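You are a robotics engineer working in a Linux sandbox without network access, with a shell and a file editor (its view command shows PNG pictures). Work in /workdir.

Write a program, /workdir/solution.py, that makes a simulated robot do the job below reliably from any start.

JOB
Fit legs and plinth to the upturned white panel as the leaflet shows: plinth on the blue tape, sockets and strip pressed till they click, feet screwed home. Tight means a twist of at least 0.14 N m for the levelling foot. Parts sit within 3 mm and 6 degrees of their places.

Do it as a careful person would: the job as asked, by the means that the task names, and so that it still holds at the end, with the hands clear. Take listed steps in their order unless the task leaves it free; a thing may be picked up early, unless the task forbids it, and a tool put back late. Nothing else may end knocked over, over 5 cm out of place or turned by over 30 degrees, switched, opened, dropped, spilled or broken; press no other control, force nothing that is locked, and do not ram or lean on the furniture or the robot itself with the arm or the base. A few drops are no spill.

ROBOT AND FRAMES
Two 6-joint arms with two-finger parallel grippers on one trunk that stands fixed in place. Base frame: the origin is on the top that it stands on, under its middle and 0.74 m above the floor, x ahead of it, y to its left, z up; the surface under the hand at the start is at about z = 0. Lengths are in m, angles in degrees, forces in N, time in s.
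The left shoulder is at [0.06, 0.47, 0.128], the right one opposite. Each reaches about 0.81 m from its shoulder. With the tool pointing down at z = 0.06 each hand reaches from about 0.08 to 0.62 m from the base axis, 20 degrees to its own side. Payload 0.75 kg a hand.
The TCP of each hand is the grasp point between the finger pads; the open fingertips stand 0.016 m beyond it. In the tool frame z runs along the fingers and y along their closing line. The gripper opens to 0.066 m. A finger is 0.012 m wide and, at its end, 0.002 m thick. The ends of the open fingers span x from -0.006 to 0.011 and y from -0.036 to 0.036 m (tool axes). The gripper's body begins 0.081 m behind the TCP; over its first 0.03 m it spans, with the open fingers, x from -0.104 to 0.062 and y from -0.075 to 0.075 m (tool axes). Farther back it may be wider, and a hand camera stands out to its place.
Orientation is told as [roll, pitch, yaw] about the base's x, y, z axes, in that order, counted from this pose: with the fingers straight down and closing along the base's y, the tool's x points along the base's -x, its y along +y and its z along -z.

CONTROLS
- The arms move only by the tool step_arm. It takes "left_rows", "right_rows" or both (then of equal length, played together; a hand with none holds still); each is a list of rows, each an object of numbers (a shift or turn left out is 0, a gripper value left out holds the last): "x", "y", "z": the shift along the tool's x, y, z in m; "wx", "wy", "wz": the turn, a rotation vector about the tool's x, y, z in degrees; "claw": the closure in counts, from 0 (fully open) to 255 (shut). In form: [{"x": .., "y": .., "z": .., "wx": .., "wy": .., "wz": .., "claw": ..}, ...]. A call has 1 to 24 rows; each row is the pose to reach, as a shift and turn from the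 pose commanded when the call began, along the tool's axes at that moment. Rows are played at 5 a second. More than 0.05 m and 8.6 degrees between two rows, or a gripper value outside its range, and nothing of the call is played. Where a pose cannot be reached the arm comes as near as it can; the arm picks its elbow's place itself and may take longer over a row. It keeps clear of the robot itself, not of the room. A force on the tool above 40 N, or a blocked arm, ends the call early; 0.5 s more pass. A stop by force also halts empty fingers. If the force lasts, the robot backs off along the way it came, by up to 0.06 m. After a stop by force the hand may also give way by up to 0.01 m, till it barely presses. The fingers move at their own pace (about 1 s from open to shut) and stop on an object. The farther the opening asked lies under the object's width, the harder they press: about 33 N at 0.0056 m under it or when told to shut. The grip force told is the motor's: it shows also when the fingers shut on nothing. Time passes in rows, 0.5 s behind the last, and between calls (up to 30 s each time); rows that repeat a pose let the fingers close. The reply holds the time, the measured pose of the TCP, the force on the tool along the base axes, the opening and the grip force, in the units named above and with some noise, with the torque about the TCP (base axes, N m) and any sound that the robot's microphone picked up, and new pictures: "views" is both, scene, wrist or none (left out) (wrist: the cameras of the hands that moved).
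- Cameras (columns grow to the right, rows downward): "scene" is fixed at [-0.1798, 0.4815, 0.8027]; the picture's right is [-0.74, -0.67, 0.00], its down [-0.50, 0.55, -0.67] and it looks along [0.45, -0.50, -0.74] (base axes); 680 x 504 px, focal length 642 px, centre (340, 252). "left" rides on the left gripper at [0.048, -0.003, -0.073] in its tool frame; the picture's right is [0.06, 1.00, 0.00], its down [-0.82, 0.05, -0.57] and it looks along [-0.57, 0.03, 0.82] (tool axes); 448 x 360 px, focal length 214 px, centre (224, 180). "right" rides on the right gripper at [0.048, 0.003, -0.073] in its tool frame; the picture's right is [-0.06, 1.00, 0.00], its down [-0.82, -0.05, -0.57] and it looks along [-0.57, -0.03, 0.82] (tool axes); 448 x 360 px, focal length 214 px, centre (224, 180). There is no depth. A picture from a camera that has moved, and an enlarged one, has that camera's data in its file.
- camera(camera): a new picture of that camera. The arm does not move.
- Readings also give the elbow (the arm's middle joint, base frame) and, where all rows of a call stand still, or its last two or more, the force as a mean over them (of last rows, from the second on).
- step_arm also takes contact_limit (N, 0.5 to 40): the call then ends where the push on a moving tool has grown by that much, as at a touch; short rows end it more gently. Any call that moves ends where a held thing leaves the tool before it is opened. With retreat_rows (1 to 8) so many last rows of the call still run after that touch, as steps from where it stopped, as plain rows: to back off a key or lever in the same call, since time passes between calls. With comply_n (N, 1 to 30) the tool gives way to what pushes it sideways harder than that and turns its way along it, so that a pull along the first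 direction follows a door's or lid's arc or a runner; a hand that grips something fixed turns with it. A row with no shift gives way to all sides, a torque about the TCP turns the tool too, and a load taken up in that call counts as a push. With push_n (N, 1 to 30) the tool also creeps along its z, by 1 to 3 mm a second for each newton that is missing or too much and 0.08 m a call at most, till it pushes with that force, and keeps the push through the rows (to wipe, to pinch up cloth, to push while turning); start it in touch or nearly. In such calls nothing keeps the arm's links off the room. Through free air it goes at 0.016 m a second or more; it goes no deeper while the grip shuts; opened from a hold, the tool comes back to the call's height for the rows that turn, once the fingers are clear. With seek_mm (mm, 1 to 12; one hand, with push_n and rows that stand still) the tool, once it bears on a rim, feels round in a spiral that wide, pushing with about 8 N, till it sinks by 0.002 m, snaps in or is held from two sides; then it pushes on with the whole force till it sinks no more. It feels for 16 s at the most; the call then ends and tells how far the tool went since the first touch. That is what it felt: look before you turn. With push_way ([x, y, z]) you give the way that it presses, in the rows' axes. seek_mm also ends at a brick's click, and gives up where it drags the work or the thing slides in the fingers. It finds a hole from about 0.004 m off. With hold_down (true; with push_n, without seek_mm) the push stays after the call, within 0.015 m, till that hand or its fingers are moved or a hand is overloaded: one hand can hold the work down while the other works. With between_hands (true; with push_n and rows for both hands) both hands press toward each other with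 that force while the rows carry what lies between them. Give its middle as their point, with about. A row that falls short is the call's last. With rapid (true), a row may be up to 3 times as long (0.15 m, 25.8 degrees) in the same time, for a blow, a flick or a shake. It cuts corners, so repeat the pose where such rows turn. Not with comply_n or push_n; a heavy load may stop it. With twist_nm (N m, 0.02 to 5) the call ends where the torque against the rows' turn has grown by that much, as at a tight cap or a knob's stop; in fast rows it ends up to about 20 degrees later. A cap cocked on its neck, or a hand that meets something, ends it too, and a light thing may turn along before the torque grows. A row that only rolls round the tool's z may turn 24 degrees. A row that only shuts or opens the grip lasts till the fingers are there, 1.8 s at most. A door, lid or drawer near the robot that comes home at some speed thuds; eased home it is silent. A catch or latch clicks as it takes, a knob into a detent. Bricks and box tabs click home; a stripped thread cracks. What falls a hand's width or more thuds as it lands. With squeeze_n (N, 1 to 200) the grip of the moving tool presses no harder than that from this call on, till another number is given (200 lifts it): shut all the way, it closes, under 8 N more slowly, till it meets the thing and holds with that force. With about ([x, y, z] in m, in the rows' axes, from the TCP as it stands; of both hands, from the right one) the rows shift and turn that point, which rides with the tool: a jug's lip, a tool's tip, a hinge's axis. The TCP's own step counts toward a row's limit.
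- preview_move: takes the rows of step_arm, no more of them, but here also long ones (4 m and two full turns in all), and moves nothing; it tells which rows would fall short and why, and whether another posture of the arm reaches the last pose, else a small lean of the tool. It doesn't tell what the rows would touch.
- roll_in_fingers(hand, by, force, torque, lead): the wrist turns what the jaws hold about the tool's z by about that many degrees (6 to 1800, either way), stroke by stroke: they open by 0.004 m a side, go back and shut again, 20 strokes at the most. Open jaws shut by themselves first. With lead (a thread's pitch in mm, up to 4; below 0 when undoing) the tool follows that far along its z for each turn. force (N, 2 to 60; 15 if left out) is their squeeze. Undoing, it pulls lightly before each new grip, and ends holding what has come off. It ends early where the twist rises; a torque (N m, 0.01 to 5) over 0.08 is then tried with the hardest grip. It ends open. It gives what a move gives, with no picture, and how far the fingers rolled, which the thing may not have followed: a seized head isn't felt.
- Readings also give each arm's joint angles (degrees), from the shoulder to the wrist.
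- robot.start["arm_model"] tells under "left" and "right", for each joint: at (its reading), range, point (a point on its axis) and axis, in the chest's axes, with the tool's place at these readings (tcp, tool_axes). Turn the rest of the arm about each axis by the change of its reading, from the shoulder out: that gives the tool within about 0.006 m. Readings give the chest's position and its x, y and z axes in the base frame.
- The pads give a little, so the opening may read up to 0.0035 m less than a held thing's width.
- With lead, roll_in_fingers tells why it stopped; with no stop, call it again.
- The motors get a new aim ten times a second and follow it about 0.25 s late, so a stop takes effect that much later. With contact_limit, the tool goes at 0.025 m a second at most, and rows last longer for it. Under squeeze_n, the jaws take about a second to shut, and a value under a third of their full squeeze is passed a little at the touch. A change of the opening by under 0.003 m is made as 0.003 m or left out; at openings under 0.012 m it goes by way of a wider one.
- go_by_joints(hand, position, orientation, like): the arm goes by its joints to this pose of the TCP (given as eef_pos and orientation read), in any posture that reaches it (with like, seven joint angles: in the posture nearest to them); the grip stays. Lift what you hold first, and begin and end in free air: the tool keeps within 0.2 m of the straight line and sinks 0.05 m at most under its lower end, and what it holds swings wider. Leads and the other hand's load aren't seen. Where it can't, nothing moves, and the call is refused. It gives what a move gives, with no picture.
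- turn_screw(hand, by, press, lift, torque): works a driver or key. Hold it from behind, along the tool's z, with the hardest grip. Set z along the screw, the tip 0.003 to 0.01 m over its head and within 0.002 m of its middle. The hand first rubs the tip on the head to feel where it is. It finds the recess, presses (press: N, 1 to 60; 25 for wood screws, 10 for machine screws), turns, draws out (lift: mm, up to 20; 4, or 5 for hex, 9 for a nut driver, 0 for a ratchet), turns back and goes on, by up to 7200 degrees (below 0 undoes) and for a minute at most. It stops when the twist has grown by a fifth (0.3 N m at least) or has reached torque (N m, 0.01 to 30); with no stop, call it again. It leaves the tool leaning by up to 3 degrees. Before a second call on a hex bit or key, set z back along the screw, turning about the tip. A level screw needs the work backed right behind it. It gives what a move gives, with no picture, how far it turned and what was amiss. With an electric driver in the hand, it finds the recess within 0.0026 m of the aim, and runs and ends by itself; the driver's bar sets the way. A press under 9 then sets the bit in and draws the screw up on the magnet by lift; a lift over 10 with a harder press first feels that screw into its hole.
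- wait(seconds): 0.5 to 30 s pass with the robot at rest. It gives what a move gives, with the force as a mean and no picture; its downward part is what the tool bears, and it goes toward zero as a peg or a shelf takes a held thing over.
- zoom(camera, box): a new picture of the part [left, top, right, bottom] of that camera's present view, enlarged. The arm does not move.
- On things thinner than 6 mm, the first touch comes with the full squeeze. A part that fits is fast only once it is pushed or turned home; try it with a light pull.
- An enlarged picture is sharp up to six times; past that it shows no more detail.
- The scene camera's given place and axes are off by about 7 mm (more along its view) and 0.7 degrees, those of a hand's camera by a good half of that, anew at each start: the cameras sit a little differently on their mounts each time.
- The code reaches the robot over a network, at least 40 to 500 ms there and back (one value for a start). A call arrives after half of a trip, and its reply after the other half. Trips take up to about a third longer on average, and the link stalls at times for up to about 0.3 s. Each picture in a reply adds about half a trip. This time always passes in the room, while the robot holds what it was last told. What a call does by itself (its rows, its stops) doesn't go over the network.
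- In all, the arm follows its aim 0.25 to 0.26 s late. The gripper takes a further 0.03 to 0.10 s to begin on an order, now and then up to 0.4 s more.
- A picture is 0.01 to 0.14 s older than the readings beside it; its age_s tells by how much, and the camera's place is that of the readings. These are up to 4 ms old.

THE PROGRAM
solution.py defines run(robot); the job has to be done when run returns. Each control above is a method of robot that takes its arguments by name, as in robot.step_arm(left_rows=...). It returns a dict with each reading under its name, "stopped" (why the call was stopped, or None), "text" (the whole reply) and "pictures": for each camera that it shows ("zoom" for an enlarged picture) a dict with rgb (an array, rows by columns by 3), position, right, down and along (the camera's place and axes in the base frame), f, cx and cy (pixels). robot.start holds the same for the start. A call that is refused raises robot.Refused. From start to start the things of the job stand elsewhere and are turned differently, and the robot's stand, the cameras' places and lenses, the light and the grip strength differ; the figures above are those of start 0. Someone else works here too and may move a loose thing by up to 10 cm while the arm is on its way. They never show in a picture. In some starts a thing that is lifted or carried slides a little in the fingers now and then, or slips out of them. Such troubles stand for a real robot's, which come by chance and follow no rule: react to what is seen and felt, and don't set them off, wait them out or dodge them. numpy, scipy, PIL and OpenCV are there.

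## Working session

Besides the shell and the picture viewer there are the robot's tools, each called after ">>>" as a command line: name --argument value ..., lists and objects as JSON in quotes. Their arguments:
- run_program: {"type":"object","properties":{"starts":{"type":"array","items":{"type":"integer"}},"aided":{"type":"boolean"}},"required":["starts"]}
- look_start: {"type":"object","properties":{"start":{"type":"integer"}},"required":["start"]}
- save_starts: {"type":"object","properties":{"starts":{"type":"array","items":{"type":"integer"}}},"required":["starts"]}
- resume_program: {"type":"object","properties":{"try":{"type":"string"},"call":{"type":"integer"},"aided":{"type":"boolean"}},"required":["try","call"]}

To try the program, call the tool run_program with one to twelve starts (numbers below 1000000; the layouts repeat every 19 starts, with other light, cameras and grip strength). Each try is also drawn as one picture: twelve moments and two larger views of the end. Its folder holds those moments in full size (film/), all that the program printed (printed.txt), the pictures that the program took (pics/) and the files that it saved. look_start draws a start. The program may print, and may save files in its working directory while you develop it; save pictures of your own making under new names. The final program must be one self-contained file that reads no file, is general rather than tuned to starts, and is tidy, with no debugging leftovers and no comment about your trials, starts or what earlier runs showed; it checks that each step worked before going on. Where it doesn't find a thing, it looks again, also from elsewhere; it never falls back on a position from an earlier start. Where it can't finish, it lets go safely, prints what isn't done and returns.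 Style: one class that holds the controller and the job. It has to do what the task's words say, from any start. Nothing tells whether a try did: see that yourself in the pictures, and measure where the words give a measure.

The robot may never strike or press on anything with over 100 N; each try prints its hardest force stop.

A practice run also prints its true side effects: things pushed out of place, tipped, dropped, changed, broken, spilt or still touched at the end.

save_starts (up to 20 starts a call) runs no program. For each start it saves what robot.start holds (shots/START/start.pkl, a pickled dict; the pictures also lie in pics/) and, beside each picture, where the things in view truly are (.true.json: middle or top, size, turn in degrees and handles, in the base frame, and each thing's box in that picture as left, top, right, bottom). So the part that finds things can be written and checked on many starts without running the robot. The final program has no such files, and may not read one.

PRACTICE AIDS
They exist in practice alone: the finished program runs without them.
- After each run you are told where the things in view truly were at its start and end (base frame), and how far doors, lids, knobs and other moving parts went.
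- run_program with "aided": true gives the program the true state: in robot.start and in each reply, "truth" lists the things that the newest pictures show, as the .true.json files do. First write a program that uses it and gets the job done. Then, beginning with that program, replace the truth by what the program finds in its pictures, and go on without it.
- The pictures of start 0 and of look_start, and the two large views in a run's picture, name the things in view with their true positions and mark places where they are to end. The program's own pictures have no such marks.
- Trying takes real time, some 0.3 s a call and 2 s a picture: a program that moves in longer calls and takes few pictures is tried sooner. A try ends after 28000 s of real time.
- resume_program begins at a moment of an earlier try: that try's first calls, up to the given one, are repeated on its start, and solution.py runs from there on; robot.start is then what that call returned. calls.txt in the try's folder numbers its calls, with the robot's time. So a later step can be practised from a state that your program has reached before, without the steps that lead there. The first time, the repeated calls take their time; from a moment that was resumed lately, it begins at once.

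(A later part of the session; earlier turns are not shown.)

View /workdir/tmp/a.png

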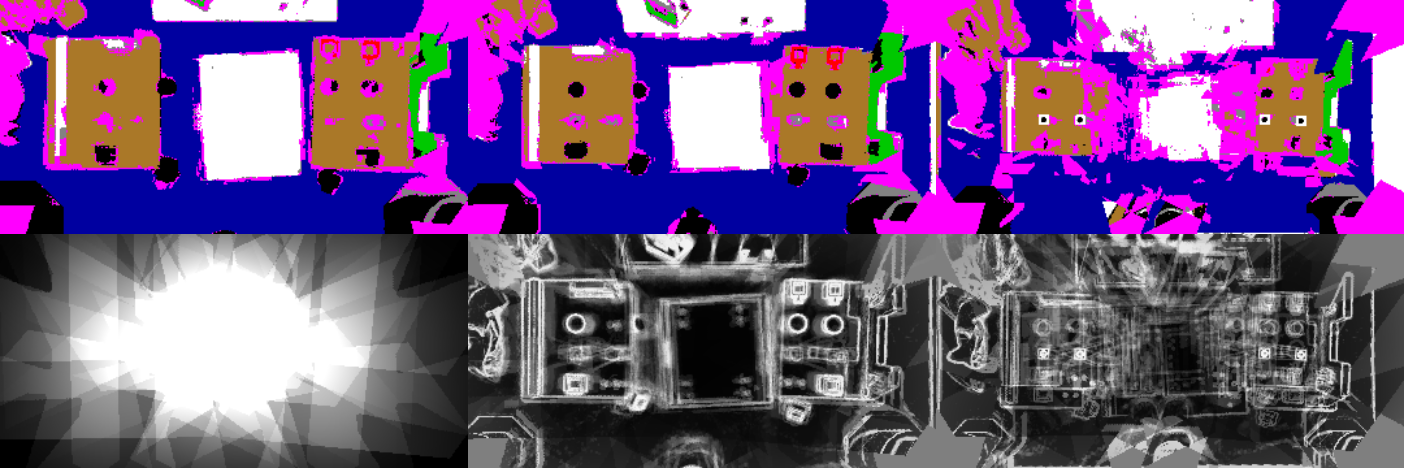

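```bash
cd /workdir && ls -la . src tmp runs | head -120 && cat src/a_geo.py
```

```text
.:
total 44
drwxr-xr-x  8 agent agent 4096 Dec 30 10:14 .
drwxr-xr-x 22 root  root  4096 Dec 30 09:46 ..
drwxr-xr-x  2 agent agent 4096 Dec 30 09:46 pics
drwxr-xr-x 24 agent agent 4096 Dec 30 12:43 runs
drwxr-xr-x 21 agent agent 4096 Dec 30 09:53 shots
-rw-r--r--  1 agent agent 9725 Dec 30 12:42 solution.py
drwxr-xr-x  2 agent agent 4096 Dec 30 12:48 src
drwxr-xr-x  3 agent agent 4096 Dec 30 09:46 start0
drwxr-xr-x  2 agent agent 4096 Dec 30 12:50 tmp

runs:
total 96
drwxr-xr-x 24 agent agent 4096 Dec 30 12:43 .
drwxr-xr-x  8 agent agent 4096 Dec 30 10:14 ..
drwxr-xr-x  3 agent agent 4096 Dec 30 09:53 002_start1
drwxr-xr-x  4 agent agent 4096 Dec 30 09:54 003_start2
drwxr-xr-x  4 agent agent 4096 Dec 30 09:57 004_start2
drwxr-xr-x  4 agent agent 4096 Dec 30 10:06 005_start2
drwxr-xr-x  4 agent agent 4096 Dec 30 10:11 006_start1
drwxr-xr-x  4 agent agent 4096 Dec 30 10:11 006_start18
drwxr-xr-x  4 agent agent 4096 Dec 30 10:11 006_start3
drwxr-xr-x  4 agent agent 4096 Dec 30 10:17 007_start2
drwxr-xr-x  4 agent agent 4096 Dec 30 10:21 008_start5
drwxr-xr-x  4 agent agent 4096 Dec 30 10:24 009_start2
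drwxr-xr-x  4 agent agent 4096 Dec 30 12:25 010_start0
drwxr-xr-x  4 agent agent 4096 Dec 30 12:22 010_start5
drwxr-xr-x  4 agent agent 4096 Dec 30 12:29 011_start5
drwxr-xr-x  4 agent agent 4096 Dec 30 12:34 012_start5
drwxr-xr-x  4 agent agent 4096 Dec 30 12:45 013_start1
drwxr-xr-x  4 agent agent 4096 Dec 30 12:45 013_start11
drwxr-xr-x  4 agent agent 4096 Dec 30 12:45 013_start13
drwxr-xr-x  4 agent agent 4096 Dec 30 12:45 013_start14
drwxr-xr-x  4 agent agent 4096 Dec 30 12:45 013_start17
drwxr-xr-x  4 agent agent 4096 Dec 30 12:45 013_start18
drwxr-xr-x  4 agent agent 4096 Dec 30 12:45 013_start2
drwxr-xr-x  4 agent agent 4096 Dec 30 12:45 013_start4

src:
total 72
drwxr-xr-x 2 agent agent  4096 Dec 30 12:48 .
drwxr-xr-x 8 agent agent  4096 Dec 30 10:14 ..
-rw-r--r-- 1 agent agent  5892 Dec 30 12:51 a_geo.py
-rw-r--r-- 1 agent agent  4849 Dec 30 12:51 b_parts.py
-rw-r--r-- 1 agent agent 12028 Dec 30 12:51 c_vis.py
-rw-r--r-- 1 agent agent  3512 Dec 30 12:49 d_arm.py
-rw-r--r-- 1 agent agent  4012 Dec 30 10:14 dev0.py
-rw-r--r-- 1 agent agent  1476 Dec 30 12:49 e_class.py
-rw-r--r-- 1 agent agent  1321 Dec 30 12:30 exp.py
-rw-r--r-- 1 agent agent  5272 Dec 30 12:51 f_1cal.py
-rw-r--r-- 1 agent agent  4175 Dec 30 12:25 k0.py
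-rw-r--r-- 1 agent agent  1139 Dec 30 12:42 x_survey.py

tmp:
total 899080
drwxr-xr-x 2 agent agent      4096 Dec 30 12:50 .
drwxr-xr-x 8 agent agent      4096 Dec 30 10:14 ..
-rw-r--r-- 1 agent agent    399225 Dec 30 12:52 a.png
-rw-r--r-- 1 agent agent     33029 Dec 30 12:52 all.py
-rw-r--r-- 1 agent agent    689954 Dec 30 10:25 b.png
-rw-r--r-- 1 agent agent    623920 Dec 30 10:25 c.png
-rw-r--r-- 1 agent agent       654 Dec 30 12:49 cal.py
-rw-r--r-- 1 agent agent 113570349 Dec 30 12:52 cal1.pkl
-rw-r--r-- 1 agent agent 113570032 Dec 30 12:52 cal11.pkl
-rw-r--r-- 1 agent agent 113571223 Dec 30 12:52 cal13.pkl
-rw-r--r-- 1 agent agent 113570032 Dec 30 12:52 cal14.pkl
-rw-r--r-- 1 agent agent 113570197 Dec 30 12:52 cal17.pkl
-rw-r--r-- 1 agent agent 113570032 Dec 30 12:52 cal18.pkl
-rw-r--r-- 1 agent agent 113570032 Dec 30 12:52 cal2.pkl
-rw-r--r-- 1 agent agent 113570197 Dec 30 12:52 cal4.pkl
-rw-r--r-- 1 agent agent      4326 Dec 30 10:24 f1.py
-rw-r--r-- 1 agent agent      3521 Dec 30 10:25 f2.py
-rw-r--r-- 1 agent agent      2823 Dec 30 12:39 f3.py
-rw-r--r-- 1 agent agent       647 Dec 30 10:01 grid.py
-rw-r--r-- 1 agent agent    126998 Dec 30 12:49 kd.pkl
-rw-r--r-- 1 agent agent      1498 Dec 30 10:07 kin1.py
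-rw-r--r-- 1 agent agent      4431 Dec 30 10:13 kin2.py
-rw-r--r-- 1 agent agent      2141 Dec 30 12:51 lib.py
-rw-r--r-- 1 agent agent   2089630 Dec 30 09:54 m0.png
-rw-r--r-- 1 agent agent   2187647 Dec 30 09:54 m1.png
-rw-r--r-- 1 agent agent   2018915 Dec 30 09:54 m2.png
-rw-r--r-- 1 agent agent   2151976 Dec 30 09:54 m3.png
-rw-r--r-- 1 agent agent   1627467 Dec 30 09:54 m4.png
-rw-r--r-- 1 agent agent       887 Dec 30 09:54 mont.py
-rw-r--r-- 1 agent agent      1042 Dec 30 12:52 o1.txt
-rw-r--r-- 1 agent agent      1038 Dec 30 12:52 o2.txt
-rw-r--r-- 1 agent agent      2303 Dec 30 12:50 pf.py
-rw-r--r-- 1 agent agent      1977 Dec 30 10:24 pfit.py
-rw-r--r-- 1 agent agent      1142 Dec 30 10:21 plot.py
-rw-r--r-- 1 agent agent      1430 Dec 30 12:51 t.py
-rw-r--r-- 1 agent agent       565 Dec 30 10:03 util.py
-rw-r--r-- 1 agent agent      5174 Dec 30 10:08 vis0.py
"""Builds the legged unit floor: sockets, legs, collars, feet, plinth, grille and strip.

Every part is a small solid model whose edges are fitted to the hand cameras' pictures.
Poses are 4 x 4 matrices in metres; the models are drawn in millimetres.
"""
from itertools import product
from types import SimpleNamespace as Record

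import cv2
import numpy as np
from scipy.optimize import least_squares
from scipy.spatial import ConvexHull
from scipy.spatial.transform import Rotation

MM = 1e-3
DEG = np.pi / 180
UP = np.array([0.0, 0.0, 1.0])


# ---------------------------------------------------------------- poses

def rot(axis, angle):
    """Rotation matrices about the coordinate axis 0, 1 or 2."""
    angle = np.asarray(angle, float)
    i, j = (axis + 1) % 3, (axis + 2) % 3
    R = np.zeros(angle.shape + (3, 3))
    R[..., axis, axis] = 1
    R[..., i, i] = R[..., j, j] = np.cos(angle)
    R[..., j, i], R[..., i, j] = np.sin(angle), -np.sin(angle)
    return R


def pose(position=(0, 0, 0), R=np.eye(3)):
    position = np.asarray(position, float)
    T = np.zeros(np.broadcast_shapes(position.shape[:-1], R.shape[:-2]) + (4, 4))
    T[..., :3, :3], T[..., :3, 3], T[..., 3, 3] = R, position, 1
    return T


def inv(T):
    R = np.swapaxes(T[..., :3, :3], -1, -2)
    return pose(-(R @ T[..., :3, 3:])[..., 0], R)


def apply(T, points):
    return points @ np.swapaxes(T[..., :3, :3], -1, -2) + T[..., None, :3, 3]


def bump(T, step):
    """T moved by a shift and a rotation vector in its own axes."""
    return T @ pose(step[:3], Rotation.from_rotvec(step[3:]).as_matrix())


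def diff(A, B):
    """The step that bumps A into B."""
    D = inv(A) @ B
    return np.r_[D[:3, 3], Rotation.from_matrix(D[:3, :3]).as_rotvec()]


def lifted(T, height):
    return pose(height * UP) @ T


def spread(shift, turn):
    """Standard deviations of a pose, from millimetres and degrees."""
    return np.r_[np.ones(3) * shift * MM, np.ones(3) * turn * DEG]


def unit(v):
    return v / np.maximum(np.linalg.norm(v, axis=-1, keepdims=True), 1e-12)


# ---------------------------------------------------------------- solids

def box(xs, ys, zs):
    return np.array(list(product(xs, ys, zs)), float)


def lathe(profile, centre=(0, 0), sides=16):
    """A round block from (radius, height) pairs."""
    angles = np.arange(sides) * 2 * np.pi / sides
    return np.array([(centre[0] + r * np.cos(a), centre[1] + r * np.sin(a), z)
                     for a in angles for r, z in profile])


def frame(profile):
    """The four mitred walls of a square tube, from (half width, height) pairs."""
    wall = np.array([(side * r, r, z) for r, z in profile for side in (-1, 1)], float)
    return [wall @ rot(2, k * np.pi / 2) for k in range(4)]


def stroke(a, b, step, normal=UP, depth=0.0, smooth=False):
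    """Edge samples from a to b: point, tangent, outward normal, depth under the skin, smooth."""
    a, b = np.array(a, float), np.array(b, float)
    count = int(np.ceil(np.linalg.norm(b - a) / step))
    return [np.r_[(a + (b - a) * (i + 0.5) / count) * MM, unit(b - a), normal, depth * MM, smooth]
            for i in range(count)]


def circle(centre, radius, z, depth=0.0, sides=12):
    corners = lathe([(radius / np.cos(np.pi / sides), z)], centre, sides)
    return [sample for a, b in zip(corners, np.roll(corners, 1, axis=0))
            for sample in stroke(a, b, 99, depth=depth)]


def solid(blocks, marks=(), step=2.5):
    """A union of convex blocks, with the edges of its surface and the marks drawn on it."""
    hulls = [ConvexHull(block) for block in blocks]
    planes = [np.unique(hull.equations.round(6), axis=0) * [1, 1, 1, MM] for hull in hulls]
    edges = []
    for hull in hulls:
        for i, j in ((i, j) for i, row in enumerate(hull.neighbors) for j in row if i < j):
            first, second = hull.equations[[i, j], :3]
            if first @ second < 0.999:
                a, b = hull.points[np.intersect1d(hull.simplices[i], hull.simplices[j])]
                edges += stroke(a, b, step, unit(first + second), smooth=first @ second > 0.85)
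    edges = np.array(edges)
    across = np.cross(edges[:, 3:6], edges[:, 6:9])
    buried = 0
    for angle in (np.arange(32) + 0.37) * np.pi / 16:
        probes = edges[:, :3] + 0.2 * MM * (np.cos(angle) * edges[:, 6:9] + np.sin(angle) * across)
        buried = buried + np.any([(probes @ P[:, :3].T + P[:, 3]).max(1) < 0 for P in planes], 0)
    edges = edges[(buried != 16) & (buried != 32)]
    edges = edges[np.unique(edges[:, :3].round(4), axis=0, return_index=True)[1]]
    corners = np.vstack(blocks) * MM
    return Record(blocks=[block * MM for block in blocks], planes=planes, corners=corners,
                  edges=np.vstack([edges, *marks]), middle=(corners.min(0) + corners.max(0)) / 2,
                  radius=np.linalg.norm(np.ptp(corners, axis=0)) / 2)


def hidden(shape, T, eye, points, margin=0.0):
    """Which points the shape at pose T hides from the eye."""
    to_shape = inv(T)
    eye = apply(to_shape, eye[None])[0]
    rays = apply(to_shape, points) - eye
    result = np.zeros(len(points), bool)
    for P in shape.planes:
        slope = rays @ P[:, :3].T
        cut = (margin - P[:, :3] @ eye - P[:, 3]) / np.where(slope == 0, 1e-12, slope)
        result |= np.where(slope < 0, cut, 0).max(1) < np.where(slope >= 0, cut, 1).min(1).clip(max=1)
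    return result


def top_height(shape, T, spots, margin=0.0):
    """Height of the shape's upper side over spots (x, y); -inf beside it."""
    top = np.full(spots.shape[:-1], -np.inf)
    for P in shape.planes:
        P = P @ inv(T)
        rise = np.where(np.abs(P[:, 2]) < 1e-6, 1e-6, P[:, 2])
        z = (margin - P[:, 3] - spots @ P[:, :2].T) / rise
        high, low = z[..., rise > 0].min(-1), z[..., rise < 0].max(-1)
        top = np.maximum(top, np.where(high >= low, high, -np.inf))
    return top
```

```bash
cd /workdir && cat src/b_parts.py src/c_vis.py
```

```text
# ---------------------------------------------------------------- the parts and the hand

PANEL_TOP = 18 * MM
CORNERS = [(x, y) for y in (-70, 70) for x in (-90, 90)]


def panel_shape():
    """Origin on the middle of the top; the tape runs along x at -y."""
    holes = [circle((x + dx, y), 5, 0) for x, y in CORNERS for dx in (-16, 16)]
    return solid([box((-132, 132), (-120, 120), (-18, 0))],
                 holes + [stroke((-125, -101.1, 0), (125, -101.1, 0), 8)], step=7)


def socket_shape():
    pegs = [lathe([(3.3, -10), (4.6, -8.5), (4.6, 0)], (x, 0), 12) for x in (-16, 16)]
    walls = frame([(17.5, 7), (17.5, 28), (14.1, 28), (12.6, 26), (12.6, 7)])
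    return solid([box((-27, 27), (-19, 19), (0, 7))] + walls + pegs)


def leg_shape():
    return solid([box((-12, 12), (-12, 12), (0, 75))],
                 [circle((0, 0), 7.75, 75), circle((0, 0), 6.3, 73.5, depth=1.5)])


def collar_shape():
    """The tongue points to -y."""
    head = np.vstack([box((-10.15, 10.15), (-31.4, -28.4), (0, 14)),
                      box((-6.6, 6.6), (-31.4, -28.4), (18,))])
    return solid(frame(list(product((12.65, 18), (0, 18))))
                 + [box((-4, 4), (-28.4, -18), (0, 15)), head])


def foot_shape():
    """Origin under the head, where the stem begins."""
    return solid([lathe([(20.6, 0), (20.6, 14)], sides=24),
                  lathe([(4.8, -16), (6, -14.5), (6, 0)], sides=12)], step=3)


def plinth_shape():
    """The runners are on the +y face."""
    blocks = [box((-132, 132), (-8, 8), (0, 42))]
    for end in (-1, 1):
        blocks.append(box((50 * end, 132 * end), (-8, 8), (42, 88)))
        for side in (-1, 1):
            outer, inner, lip = (90 * end + side * r for r in (14, 11, 5))
            blocks += [box((outer, inner), (8, 15.7), (22, 58)), box((inner, lip), (13, 15.7), (25, 58))]
    return solid(blocks, step=4)


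def grille_shape():
    flanges = [box((45.2 * end, 56 * end), (8.8 * side, 10.6 * side), (0, 33.5))
               for end in (-1, 1) for side in (-1, 1)]
    return solid([box((-49.2, 49.2), (-8.8, 8.8), (0, 45))] + flanges, step=3)


def strip_shape():
    """A channel that opens downward, with a fin on its back."""
    walls = [box((-132, 132), (8.5 * side, 10.5 * side), (0, 6.5)) for side in (-1, 1)]
    return solid(walls + [box((-132, 132), (-10.5, 10.5), (6.5, 8.5)),
                          box((-132, 132), (-1.7, 1.7), (8.5, 15))], step=5)


def kind_of_part(name, shape, tone, count, order, tilts, sunk=None):
    """Adds to a shape how it looks, how many there are, its symmetry and how it can lie.

    tilts are (axis, degrees) of the ways it lies on a flat top; sunk is how deep (mm) it
    stands upright in the tray's holes.
    """
    turns = [rot(axis, angle * DEG) for axis, angle in tilts]
    shape.rests = [pose(-(shape.corners @ R[2]).min() * UP, R) for R in turns]
    if sunk is not None:
        shape.rests.append(lifted(shape.rests[0], -sunk * MM))
    shape.name, shape.tone, shape.count = name, tone, count
    shape.symmetries = pose(R=rot(2, np.arange(order) * 2 * np.pi / order))
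    return shape


def finger_blocks(width):
    """The wedge and the heel of each finger, in tool axes, at an opening in metres."""
    wedge = np.vstack([box((-1.7, 8.3), (0, 1), (16,)), box((-25, 21), (6.7, 26.5), (-45,))])
    heel = box((-28, 31), (7, 30), (-58, -48))
    return [(block + (0, width / MM / 2, 0)) * (1, side, 1) * MM
            for block in (wedge, heel) for side in (-1, 1)]


def finger_outline(width):
    """The fingers' edges that the hand camera sees against the background."""
    y = width / MM / 2 - 0.2
    lines = [((-1.7, y, 16), (-16.9, y + 4.4, -24)), ((8.3, y + 0.9, 16), (14.6, y + 13.5, -14)),
             ((-1.7, y, 16), (8.3, y, 16))]
    edges = [stroke(*(np.array(line) * (1, side, 1)), 2, normal) for side in (-1, 1)
             for line, normal in zip(lines, ((0, -side, 0), (1, 0, 0), (0, -side, 0)))]
    return Record(edges=np.vstack(edges), planes=[])


PANEL = panel_shape()
SOCKET = kind_of_part("socket", socket_shape(), "black", 4, 2,
                      [(0, 0), (0, 33), (0, 93), (0, 180), (1, 52), (1, 114)], sunk=10)
LEG = kind_of_part("leg", leg_shape(), "grey", 4, 4, [(0, 0), (0, 90), (0, 180)])
COLLAR = kind_of_part("collar", collar_shape(), "red", 2, 1,
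                      [(0, 0), (0, 180), (0, -90), (1, 90), (1, -90)])
FOOT = kind_of_part("foot", foot_shape(), "black", 4, 24, [(0, 0), (0, 46), (0, 90), (0, 180)], sunk=16)
PLINTH = kind_of_part("plinth", plinth_shape(), "green", 1, 1, [(0, 0), (0, 90), (0, -90), (0, 180)])
GRILLE = kind_of_part("grille", grille_shape(), "grey", 1, 2, [(0, 0), (0, 90), (0, 180)])
STRIP = kind_of_part("strip", strip_shape(), "grey", 1, 2, [(0, 0), (0, 90), (0, 144)], sunk=-11)
KINDS = (PLINTH, STRIP, GRILLE, COLLAR, LEG, SOCKET, FOOT)


# ---------------------------------------------------------------- pictures

def develop(view, rgb):
    """Keeps a picture smoothed, once as it looks and once in linear light for its edges."""
    rgb = rgb.astype(np.float32)
    view.smooth, view.light = (cv2.GaussianBlur(image, (0, 0), 0.7) for image in (rgb, (rgb / 255) ** 2.2))
    view.tones = None


def project(view, points):
    """Pixel positions and camera coordinates of points."""
    local = (points - view.T[:3, 3]) @ view.T[:3, :3]
    return local[..., :2] / np.maximum(local[..., 2:], 1e-3) * view.f + view.centre, local


def sample(image, pixels, outside=0):
    """Values of an image at the nearest pixels."""
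    u, v = np.moveaxis(np.rint(pixels).astype(int), -1, 0)
    inside = (u >= 0) & (v >= 0) & (u < image.shape[1]) & (v < image.shape[0])
    return np.where(inside, image[v * inside, u * inside], outside)


def find_edges(view, shape, T, reach, others):
    """For each visible edge sample, the best picture edge within reach across it."""
    eye, R, E = view.T[:3, 3], T[:3, :3], shape.edges
    points, normals = apply(T, E[:, :3]), E[:, 6:9] @ R.T
    pixels, local = project(view, points)
    tangents = project(view, points + MM * E[:, 3:6] @ R.T)[0] - pixels
    grazing = np.abs((normals * unit(points - eye)).sum(1)) < 0.2
    i = np.flatnonzero((local[:, 2] > 0.02) & (sample(view.clear, pixels) > 0)
                       & ((E[:, 10] == 0) | grazing)
                       & (np.linalg.norm(tangents, axis=1) > 0.3 * MM * view.f / local[:, 2]))
    i = i[~hidden(shape, T, eye, points[i] + (E[i, 9:10] + 0.1 * MM) * normals[i])]
    for other, where in others:
        i = i[~hidden(other, where, eye, points[i], 0.6 * MM)]
    if len(i) == 0:
        return None
    along = unit(tangents[i])
    across = along[:, ::-1] * [-1, 1]
    span = int(np.clip(np.ceil(reach * view.f / np.median(local[i, 2])), 2, 40))
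    offsets = np.arange(-span - 1, span + 1.1, 0.5)
    profile = 0
    for slide in (-1.5, 0, 1.5):
        at = ((pixels[i] + slide * along)[:, None] + offsets[:, None] * across[:, None])
        profile = profile + cv2.remap(view.light, at.astype(np.float32), None, cv2.INTER_LINEAR,
                                      borderMode=cv2.BORDER_REPLICATE) / 3
    slope, offsets = np.linalg.norm(profile[:, 2:] - profile[:, :-2], axis=2), offsets[1:-1]
    contrast = slope / (2.2 * profile[:, 1:-1].mean(2) + 0.025)
    peaks = (slope[:, 1:-1] >= slope[:, :-2]) & (slope[:, 1:-1] > slope[:, 2:])
    merit = peaks * np.sqrt(contrast[:, 1:-1]) * np.exp(-(offsets[1:-1] / span) ** 2)
    rows, k = np.arange(len(i)), merit.argmax(1) + 1
    before, peak, after = (slope[rows, k + d] for d in (-1, 0, 1))
    offset = offsets[k] + 0.25 * (before - after) / np.minimum(before - 2 * peak + after, -1e-9)
    weight = (merit.max(1) > 0) * np.clip((contrast[rows, k] - 0.02) / 0.08, 0, 1)
    return Record(view=view, index=i, across=across, weight=weight,
                  found=pixels[i] + np.clip(offset, -99, 99)[:, None] * across)


def fit(views, shape, prior, sigma, reaches, others=(), start=None):
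    """Pose of a shape from its edges, looked for within shrinking reaches (mm).

    The result tells the pose, what the pictures alone say of it (info), how many samples
    were in view, and the share of them that lie on an edge (support).
    """
    T = prior if start is None else start
    stiffness = np.diag(1 / sigma ** 2) if np.ndim(sigma) == 1 else np.linalg.inv(sigma)
    for reach in reaches:
        matches = [m for m in (find_edges(v, shape, T, reach * MM, others) for v in views) if m]
        for _ in range(3):
            info, pull, hits, seen = np.zeros((6, 6)), np.zeros(6), 0.0, 0
            for m in matches:
                points = shape.edges[m.index, :3]
                pixels, local = project(m.view, apply(T, points))
                miss = ((m.found - pixels) * m.across).sum(1)
                zoom = m.view.f / local[:, 2]
                lever = np.c_[m.across, -(m.across * local[:, :2]).sum(1) / local[:, 2]]
                lever = lever * zoom[:, None] @ (m.view.T[:3, :3].T @ T[:3, :3])
                J = np.c_[lever, np.cross(points, lever)]
                scale = np.maximum(0.6, 0.3 * reach * MM * zoom)
                weight = 0.3 * m.weight / (scale * (1 + (miss / scale) ** 2)) ** 2
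                info += J.T @ (J * weight[:, None])
                pull += J.T @ (weight * miss)
                hits += m.weight @ np.exp(-(miss / np.maximum(1.0, 0.8 * MM * zoom)) ** 2)
                seen += len(miss)
            T = bump(T, np.linalg.solve(info + stiffness, pull - stiffness @ diff(prior, T)))
    return Record(T=T, info=info, seen=seen, support=hits / max(seen, 1))


def colours(rgb):
    """Warmth, greenness and brightness of pixels."""
    r, g, b = np.moveaxis(np.log(rgb + 12.0), -1, 0)
    return np.stack([r - b, g - (r + b) / 2, rgb.mean(-1)], -1)


def colour_scale(views):
    """A camera's colours of the blue table and of the wood, which stand in for a grey card."""
    pixels = colours(np.vstack([view.smooth[view.clear > 0][::7] for view in views]))
    pixels = pixels[(pixels[:, 2] > 50) & (np.abs(pixels[:, 1]) < 0.2)]
    cold, warm = np.percentile(pixels[:, 0], (12, 90))
    return (np.median(pixels[pixels[:, 0] < 0.75 * cold + 0.25 * warm], axis=0),
            np.median(pixels[pixels[:, 0] > 0.25 * cold + 0.75 * warm], axis=0))


def tone_map(view, tone):
    """+1 where the picture has that tone, -1 where it has not, 0 where it cannot tell."""
    if not view.tones:
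        table, wood = view.arm.colours
        warm, green, level = np.moveaxis(colours(view.smooth) - (table + wood) * [0.5, 0.5, 0], -1, 0)
        gain = (wood[0] - table[0]) / 2
        warm, green, level = warm / gain, green / gain + 0.1, level / wood[2]
        leafy = (green > 0.2) & (level > 0.25) & (warm > -0.4) & (warm < 0.2 + 2 * green)
        plain = (np.abs(warm) < 0.55) & ~leafy
        view.tones = dict(
            black=plain & (level < 0.58) | (level < 0.25), grey=plain & (level > 0.6), green=leafy,
            white=plain & (level > 0.85), red=(warm > 1.1) & (green < -0.5),
            wood=(warm > 0.55) & (green > -0.15) & ~leafy, table=warm < -0.55)
    return (2 * view.tones[tone].astype(np.int8) - 1) * view.clear.astype(np.int8)


def finger_mask(view):
    """1 where the picture shows the room, 0 on the fingers and at its border."""
    height, width = view.smooth.shape[:2]
    clear = np.pad(np.ones((height - 6, width - 6), np.uint8), 3)
    in_tool = Record(T=view.arm.mount, f=view.f, centre=view.centre)
    for block in finger_blocks(view.width):
        outline = cv2.convexHull(np.rint(project(in_tool, block)[0]).astype(np.int32))
        cv2.fillConvexPoly(clear, outline, 0)
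        cv2.polylines(clear, [outline], True, 0, int(view.f / 40) + 2)
    clear[int(view.centre[1] + 0.5 * view.f):] = 0
    return clear


def agreement(view, tone, points, signs, poses):
    """For each pose, how many points have (+1) or lack (-1) the tone as their signs ask."""
    return sample(tone_map(view, tone), project(view, apply(poses, points))[0]) @ signs


def planar_steps(reach, step, turns):
    """Shifts on a square grid, each with each turn about the vertical (degrees)."""
    shifts = np.arange(-reach, reach + step / 2, step)
    x, y, turn = np.array(list(product(shifts, shifts, turns))).T
    return pose(np.c_[x, y, 0 * x], rot(2, turn * DEG))


# ---------------------------------------------------------------- searching

CELL, LAYER = 3 * MM, 4 * MM
TONES = ("edge", "black", "grey", "red", "green", "wood", "white", "table")


def edge_map(view):
    slopes = [cv2.Sobel(view.smooth, -1, dx, 1 - dx) / 8 for dx in (0, 1)]
    contrast = np.sqrt((slopes[0] ** 2 + slopes[1] ** 2).sum(2)) / (view.smooth.mean(2) + 40)
    size = 2 * int(0.5 * CELL * view.f / view.T[2, 3]) + 1
    strength = cv2.dilate(np.clip((contrast - 0.03) / 0.07, 0, 1), np.ones((size, size)))
    return (2 * strength - 1) * view.clear


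def gather(views, low, high):
    """How far the pictures agree on each tone, for every cell of a block of the room."""
    xs, ys = (np.arange(a, b, CELL) for a, b in zip(low, high))
    cells = np.stack(np.meshgrid(xs, ys, indexing="ij"), -1)
    votes = np.zeros((32, len(xs), len(ys), len(TONES) + 1), np.float32)
    for view in views:
        maps = np.dstack([edge_map(view)] + [tone_map(view, tone) for tone in TONES[1:]]
                         + [view.clear]).astype(np.float32)
        local = project(view, np.dstack([cells, np.full(cells.shape[:2], 0.05)]))[1]
        weight = np.exp(-(local ** 2).sum(2) / 0.3 ** 2) * (local[..., 2] > 0.04)
        weight = weight[..., None].astype(np.float32)
        lens = np.array([[view.f, 0, view.centre[0]], [0, view.f, view.centre[1]], [0, 0, 1]])
        for k, layer in enumerate(votes):
            plane = np.array([[0, CELL, xs[0]], [CELL, 0, ys[0]], [0, 0, k * LAYER], [0, 0, 1]])
            layer += weight * cv2.warpPerspective(maps, lens @ inv(view.T)[:3] @ plane, (len(ys), len(xs)),
                                                  flags=cv2.WARP_INVERSE_MAP | cv2.INTER_NEAREST)
    return Record(cells=cells, seen=votes[0, ..., -1].copy(),
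                  votes={tone: votes[..., i] / (votes[..., -1] + 0.15) for i, tone in enumerate(TONES)})


def top_points(shape, R, count=40):
    """About so many points of the shape's upper side, when it is turned by R."""
    corners = shape.corners @ R.T
    spots = np.random.default_rng(0).uniform(corners.min(0), corners.max(0), (4 * count, 3))
    spots[:, 2] = top_height(shape, pose(R=R), spots[:, :2], -0.8 * MM)
    return spots[np.isfinite(spots[:, 2])][:count]


def propose(grid, kind):
    """Likely resting poses of a kind of part, the best first."""
    pad, (nx, ny) = int(kind.radius / CELL) + 2, grid.cells.shape[:2]
    maps = [np.pad(grid.votes[tone], ((0, 0), (pad, pad), (pad, pad))) for tone in (kind.tone, "edge")]
    proposals = []
    for rest in kind.rests:
        rest = pose(-apply(rest, kind.middle[None])[0] * [1, 1, 0]) @ rest
        edges = kind.edges[kind.edges[:, 10] == 0]
        probes = apply(rest, edges[:, :3] + (edges[:, 9:10] + 0.5 * MM) * edges[:, 6:9])
        edges = apply(rest, edges[~hidden(kind, rest, 0.25 * UP, probes), :3])
        sets = (top_points(kind, rest[:3, :3], 25) + rest[:3, 3], edges[::len(edges) // 45 + 1])
        step = min(12, 3.2 * MM / kind.radius / DEG * 1.5)
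        poses = [pose(height * UP, rot(2, yaw * DEG)) for height in (0, 0.02)
                 for yaw in np.arange(0, 360 / turns_alike(kind, rest), step)]
        scores = np.zeros((len(poses), nx, ny), np.float32)
        for score, T in zip(scores, poses):
            for votes, points, share in zip(maps, sets, (0.5, 1.0)):
                total = np.zeros_like(score)
                for i, j, k in np.rint(apply(T, points) / [CELL, CELL, LAYER]).astype(int):
                    total += votes[min(max(k, 0), len(votes) - 1), pad + i:pad + i + nx, pad + j:pad + j + ny]
                score += share * total / len(points)
        best = scores.max(0)
        for i, j in np.argwhere((best == cv2.dilate(best, np.ones((9, 9)))) & (best > 0)):
            at = pose(np.r_[grid.cells[i, j], 0])
            for k in np.argsort(-scores[:, i, j])[:1]:
                proposals.append((best[i, j], at @ poses[k] @ rest))
    return sorted(proposals, key=lambda proposal: -proposal[0])


def turns_alike(kind, rest):
    """How many turns about the vertical leave a resting part looking the same."""
    return sum(np.allclose(rest[2, :3] @ S[:3, :3], rest[2, :3], atol=0.02) for S in kind.symmetries)


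def coverage(views, kind, T):
    """How well the part's upper side has its tone in the pictures, from -1 to 1."""
    points = top_points(kind, T[:3, :3]) + T[:3, 3]
    votes = np.concatenate([sample(tone_map(view, kind.tone), project(view, points)[0]) for view in views])
    return votes.sum() / (np.abs(votes).sum() + 5)
```

```bash
cd /workdir && cat src/d_arm.py src/e_class.py src/f_1cal.py src/x_survey.py
```

```text
# ---------------------------------------------------------------- arms

JOINTS = [0, 1, 3, 4, 5, 6]
FLIP = np.diag([-1.0, 1.0, -1.0])
FLANGE = rot(1, np.pi / 2)


def make_arm(start, name):
    """Link lengths of an arm from its given model; the left arm's joints are mirrored."""
    model = start["arm_model"][name]
    points, at = np.array(model["point"]), np.radians(model["at"])
    mirror, upper = model["axis"][0][2], points[3] - points[1]
    return Record(
        name=name, side=np.sign(points[1, 1]), signs=np.array([mirror, 1, 1, mirror, 1, mirror]),
        shoulder=points[1] + start["chest position"][2] * UP, upper=np.linalg.norm(upper),
        bend=np.arctan2(upper @ rot(2, mirror * at[0])[:, 0], upper[2]) - at[1],
        fore=np.linalg.norm(points[5] - points[3]), hand=np.linalg.norm(model["tcp"] - points[5]),
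        limits=np.radians(model["range"])[JOINTS], offset=np.zeros(6), base=np.eye(4),
        errors=np.zeros(18), aim=None)


def forward(arm, q):
    """Tool poses for joint angles."""
    q = np.moveaxis(np.asarray(q), -1, 0)
    waist = rot(2, q[0])
    forearm = waist @ rot(1, q[1] + q[2] - np.pi / 2)
    R = forearm @ rot(0, q[3]) @ rot(1, q[4]) @ rot(0, q[5]) @ FLANGE
    return pose(arm.shoulder + arm.upper * (waist @ rot(1, q[1] + arm.bend))[..., 2]
                + arm.fore * forearm[..., 0] + arm.hand * R[..., 2], R)


def inverse(arm, T):
    """Joint angles, elbow up, for tool poses; NaN where they are out of reach."""
    wrist = T[..., :3, 3] - arm.hand * T[..., :3, 2] - arm.shoulder
    reach = np.linalg.norm(wrist, axis=-1)
    cosine = (reach ** 2 - arm.upper ** 2 - arm.fore ** 2) / (2 * arm.upper * arm.fore)
    elbow = np.arccos(np.where(np.abs(cosine) <= 1, cosine, np.nan))
    q1, q3 = np.arctan2(wrist[..., 1], wrist[..., 0]), elbow + arm.bend
    q2 = (np.arccos(wrist[..., 2] / reach) - arm.bend
          - np.arctan2(arm.fore * np.sin(elbow), arm.upper + arm.fore * np.cos(elbow)))
    forearm = rot(2, q1) @ rot(1, q2 + q3 - np.pi / 2)
    W = np.swapaxes(forearm, -1, -2) @ T[..., :3, :3] @ FLANGE.T
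    return np.stack([q1, q2, q3, np.arctan2(W[..., 1, 0], -W[..., 2, 0]),
                     np.arccos(np.clip(W[..., 0, 0], -1, 1)),
                     np.arctan2(W[..., 0, 1], W[..., 0, 2])], -1)


def tool_at(arm, q):
    """Where the tool truly is at these joint readings."""
    return arm.base @ forward(arm, q + arm.offset)


def joints_for(arm, T):
    """The joint readings at which the tool is truly at T."""
    return inverse(arm, inv(arm.base) @ T) - arm.offset


def jacobian(arm, q):
    """Tool shift and turn, in base axes, for each radian of each joint."""
    T, nudged = forward(arm, q), forward(arm, q + 1e-5 * np.eye(6))
    turns = Rotation.from_matrix(nudged[:, :3, :3] @ T[:3, :3].T).as_rotvec()
    return np.c_[nudged[:, :3, 3] - T[:3, 3], turns].T / 1e-5


def friction(arm, q):
    """How far each joint hangs past its aim, and the half width of its dead band."""
    out = np.linalg.norm(forward(arm, q)[..., :2, 3] - arm.shoulder[:2], axis=-1)[..., None]
    sag = np.array([0, 0, 0.3, 0, 0.03, 0]) + out * [0, 2.8, 0, 0, 0, 0]
    band = np.array([0.18, 0.45, 0.4, 0.2, 0.33, 0.1]) + out * [0, 1.4, 0, 0, 0, 0]
    return sag * DEG, band * DEG


def tool_pose(position, yaw=0.0, pitch=0.0, roll=0.0):
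    """A downward tool whose camera looks toward yaw, leaned forward and sideways (degrees)."""
    return pose(position, rot(2, yaw * DEG) @ rot(1, -pitch * DEG) @ rot(0, roll * DEG) @ FLIP)


class Failure(Exception):
    """A step that could not be done."""


class Assembler:
    """The controller of both arms, and the job."""

    def __init__(self, robot):
        self.robot = robot
        self.arms = {name: make_arm(robot.start, name) for name in ("left", "right")}
        self.read(robot.start)
        for name, arm in self.arms.items():
            picture = robot.start["pictures"][name]
            axes = Rotation.from_matrix(np.c_[picture["right"], picture["down"], picture["along"]])
            camera = pose(picture["position"], axes.as_matrix())
            arm.given_mount = arm.mount = inv(forward(arm, arm.q)) @ camera
        self.panel = None

    def read(self, reply):
        """Takes each arm's joint angles from a reply, sharpened by its tool pose."""
        weights = np.array([8, 8, 8, 1, 1, 1.0])
        for name, arm in self.arms.items():
            q = np.radians(reply[name + "_joint angles"])[JOINTS] * arm.signs
            turn = Rotation.from_euler("xyz", reply[name + "_orientation"], degrees=True)
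            T, J = forward(arm, q), jacobian(arm, q) * weights[:, None]
            miss = np.r_[reply[name + "_eef_pos"] - T[:3, 3],
                         Rotation.from_matrix(turn.as_matrix() @ FLIP @ T[:3, :3].T).as_rotvec()]
            arm.q = q + np.linalg.solve(J.T @ J + np.eye(6), J.T @ (weights * miss))
            arm.width, arm.force = reply[name + "_grip_width"], np.array(reply[name + "_contact_force"])

    # ------------------------------------------------------------ pictures and calibration

    def make_view(self, arm, picture):
        axes = Rotation.from_matrix(np.c_[picture["right"], picture["down"], picture["along"]])
        camera = pose(picture["position"], axes.as_matrix())
        view = Record(arm=arm, q=inverse(arm, camera @ inv(arm.given_mount)), width=arm.width,
                      f=picture["f"], centre=np.array([picture["cx"], picture["cy"]]) - 0.5)
        develop(view, picture["rgb"])
        self.pose_view(view)
        view.clear = finger_mask(view)
        return view

    @staticmethod
    def pose_view(view):
        view.tool = tool_at(view.arm, view.q)
        view.T = view.tool @ view.arm.mount

    def find_fingers(self, arm, views):
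        """Places the camera on the hand by the fingers, which are dark in all its pictures."""
        still = Record(**vars(views[0]))
        still.T, still.clear = arm.given_mount, np.ones_like(still.clear)
        still.light = np.percentile([view.light for view in views], 70, axis=0).astype(np.float32)
        outline, light = finger_outline(still.width), np.log(still.light.max(2) + 0.02) / 2
        points, normals = outline.edges[:, :3], outline.edges[:, 6:9]
        shifts = pose(np.array(list(product(np.arange(-15, 15.1, 1.25), repeat=3))) * MM)
        outside, inside = (sample(light, project(still, apply(shifts, points + d * normals))[0])
                           for d in (1.2 * MM, -1.2 * MM))
        shift = shifts[np.clip(outside - inside, -0.6, 0.6).sum(1).argmax()]
        found = fit([still], outline, shift, spread(3, 0.3), (1.5, 1, 0.7))
        arm.mount = arm.seen_mount = inv(found.T) @ arm.given_mount
        for view in views:
            self.pose_view(view)
            view.clear = finger_mask(view)
        arm.colours = colour_scale(views)

    def find_panel(self, views):
        """The panel's rough pose, and its edges in each picture that shows it well."""
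        rims = [np.array([(x * (132 + d), y * (110 + d) + 9, 0) for t in np.linspace(-0.95, 0.95, 10)
                          for x, y in ((t, 1), (t, -1), (1, t), (-1, t))]) * MM for d in (-40, -6, 6)]
        points, signs = np.vstack(rims), np.repeat([0.5, 1, -1], len(rims[0]))
        poses = pose((0.32, 0, PANEL_TOP)) @ planar_steps(0.15, 0.015, range(0, 180, 8))
        rough = poses[sum(agreement(view, "white", points, signs, poses) for view in views).argmax()]
        poses = rough @ planar_steps(0.045, 0.005, range(-10, 11, 2))
        turn = pose((0, 18 * MM, 0), rot(2, np.pi))
        sightings = ([], [])
        for view in views:
            scores = agreement(view, "white", points, signs, poses)
            if scores.max() > 30:
                for found, T in zip(sightings, (poses[scores.argmax()], poses[scores.argmax()] @ turn)):
                    found.append((view, fit([view], PANEL, T, spread(10, 3), (8, 6, 4, 3, 2))))
        best = int(np.argmax([sum(f.support * f.seen for _, f in found) for found in sightings]))
        return (rough, rough @ turn)[best], [find_edges(view, PANEL, found.T, 2 * MM, ())
                                            for view, found in sightings[best] if found.support > 0.5]

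    def adjust(self, matches, blur):
        """Joint offsets, camera mounts, arm bases and the panel's pose that best explain the matched edges."""
        panel, arms = self.panel, list(self.arms.values())
        scale = np.r_[np.full(6, 2 * DEG), spread(0.7, 0.4), spread(3, 0.4)]

        def misses(x):
            self.panel = bump(panel, np.r_[x[:2] * MM, 0, 0, 0, x[2] * DEG])
            for arm, own in zip(arms, x[3:].reshape(2, -1) * scale):
                arm.errors, arm.offset, arm.mount = own, own[:6], bump(arm.seen_mount, own[6:12])
                arm.base = bump(pose(arm.shoulder), own[12:]) @ pose(-arm.shoulder)
            result = [x[3:]]
            for m in matches:
                self.pose_view(m.view)
                pixels = project(m.view, apply(self.panel, PANEL.edges[m.index, :3]))[0]
                miss = ((m.found - pixels) * m.across).sum(1) / blur
                result.append(0.3 * np.sign(miss) * np.sqrt(m.weight * np.log1p(miss ** 2)))
            return np.concatenate(result)

        now = np.concatenate([np.zeros(3)] + [arm.errors / scale for arm in arms])
        misses(least_squares(misses, now, max_nfev=12).x)

    def calibrate(self, views):
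        """Works out from the pictures of the panel where the hands truly are."""
        for arm in self.arms.values():
            self.find_fingers(arm, [view for view in views if view.arm is arm])
        self.panel, matches = self.find_panel(views)
        if any(sum(m.view.arm is arm for m in matches) < 3 for arm in self.arms.values()):
            return False
        for blur in (8, 2):
            self.adjust(matches, blur)
        for reach in (3, 1.5):
            for view in views:
                self.pose_view(view)
            matches = [find_edges(view, PANEL, self.panel, reach * MM, ()) for view in views]
            self.adjust([m for m in matches if m], reach / 2)
        for view in views:
            self.pose_view(view)
        return fit(views, PANEL, self.panel, spread(1, 0.2), (1.5,)).support > 0.45
import pickle
SURVEY=[(0.17,0.27,0.26,0,0,0),(0.36,0.27,0.26,0,0,0),(0.33,0.27,0.28,-90,0,0),(0.3,0.08,0.24,-90,0,0),(0.28,0.04,0.22,0,0,0),(0.29,0.06,0.16,-40,20,0),(0.3,0.02,0.17,20,-10,-25),
(0.36,0.08,0.17,90,0,0),(0.34,0.06,0.17,180,0,20),(0.24,0.2,0.24,170,0,0),(0.33,0.3,0.28,90,0,0)]
def run(robot):
    arms=[make_arm(robot.start,h) for h in('left','right')]; log=[]
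    def jump(a,T):
        q=inverse(a,T); o=Rotation.from_matrix(T[:3,:3]@FLIP).as_euler('xyz',degrees=True)
        return robot.go_by_joints(hand=a.name,position=T[:3,3].tolist(),orientation=o.tolist(),like=np.insert(np.degrees(q*a.signs),2,0).tolist())
    for a in arms: jump(a,tool_pose([0.26,0.47*a.side,0.27]))
    sc=robot.camera(camera='scene')
    for a in arms:
        for x,y,z,yaw,pitch,roll in SURVEY:
            try: r=jump(a,tool_pose([x,y*a.side,z],yaw*a.side,pitch,roll*a.side))
            except Exception as e: print(x,y,z,e); continue
            robot.wait(seconds=0.5); c=robot.camera(camera=a.name); log.append((a.name,r,c))
        jump(a,tool_pose([0.26,0.47*a.side,0.27]))
    pickle.dump((robot.start,sc,log),open('log.pkl','wb'))
```

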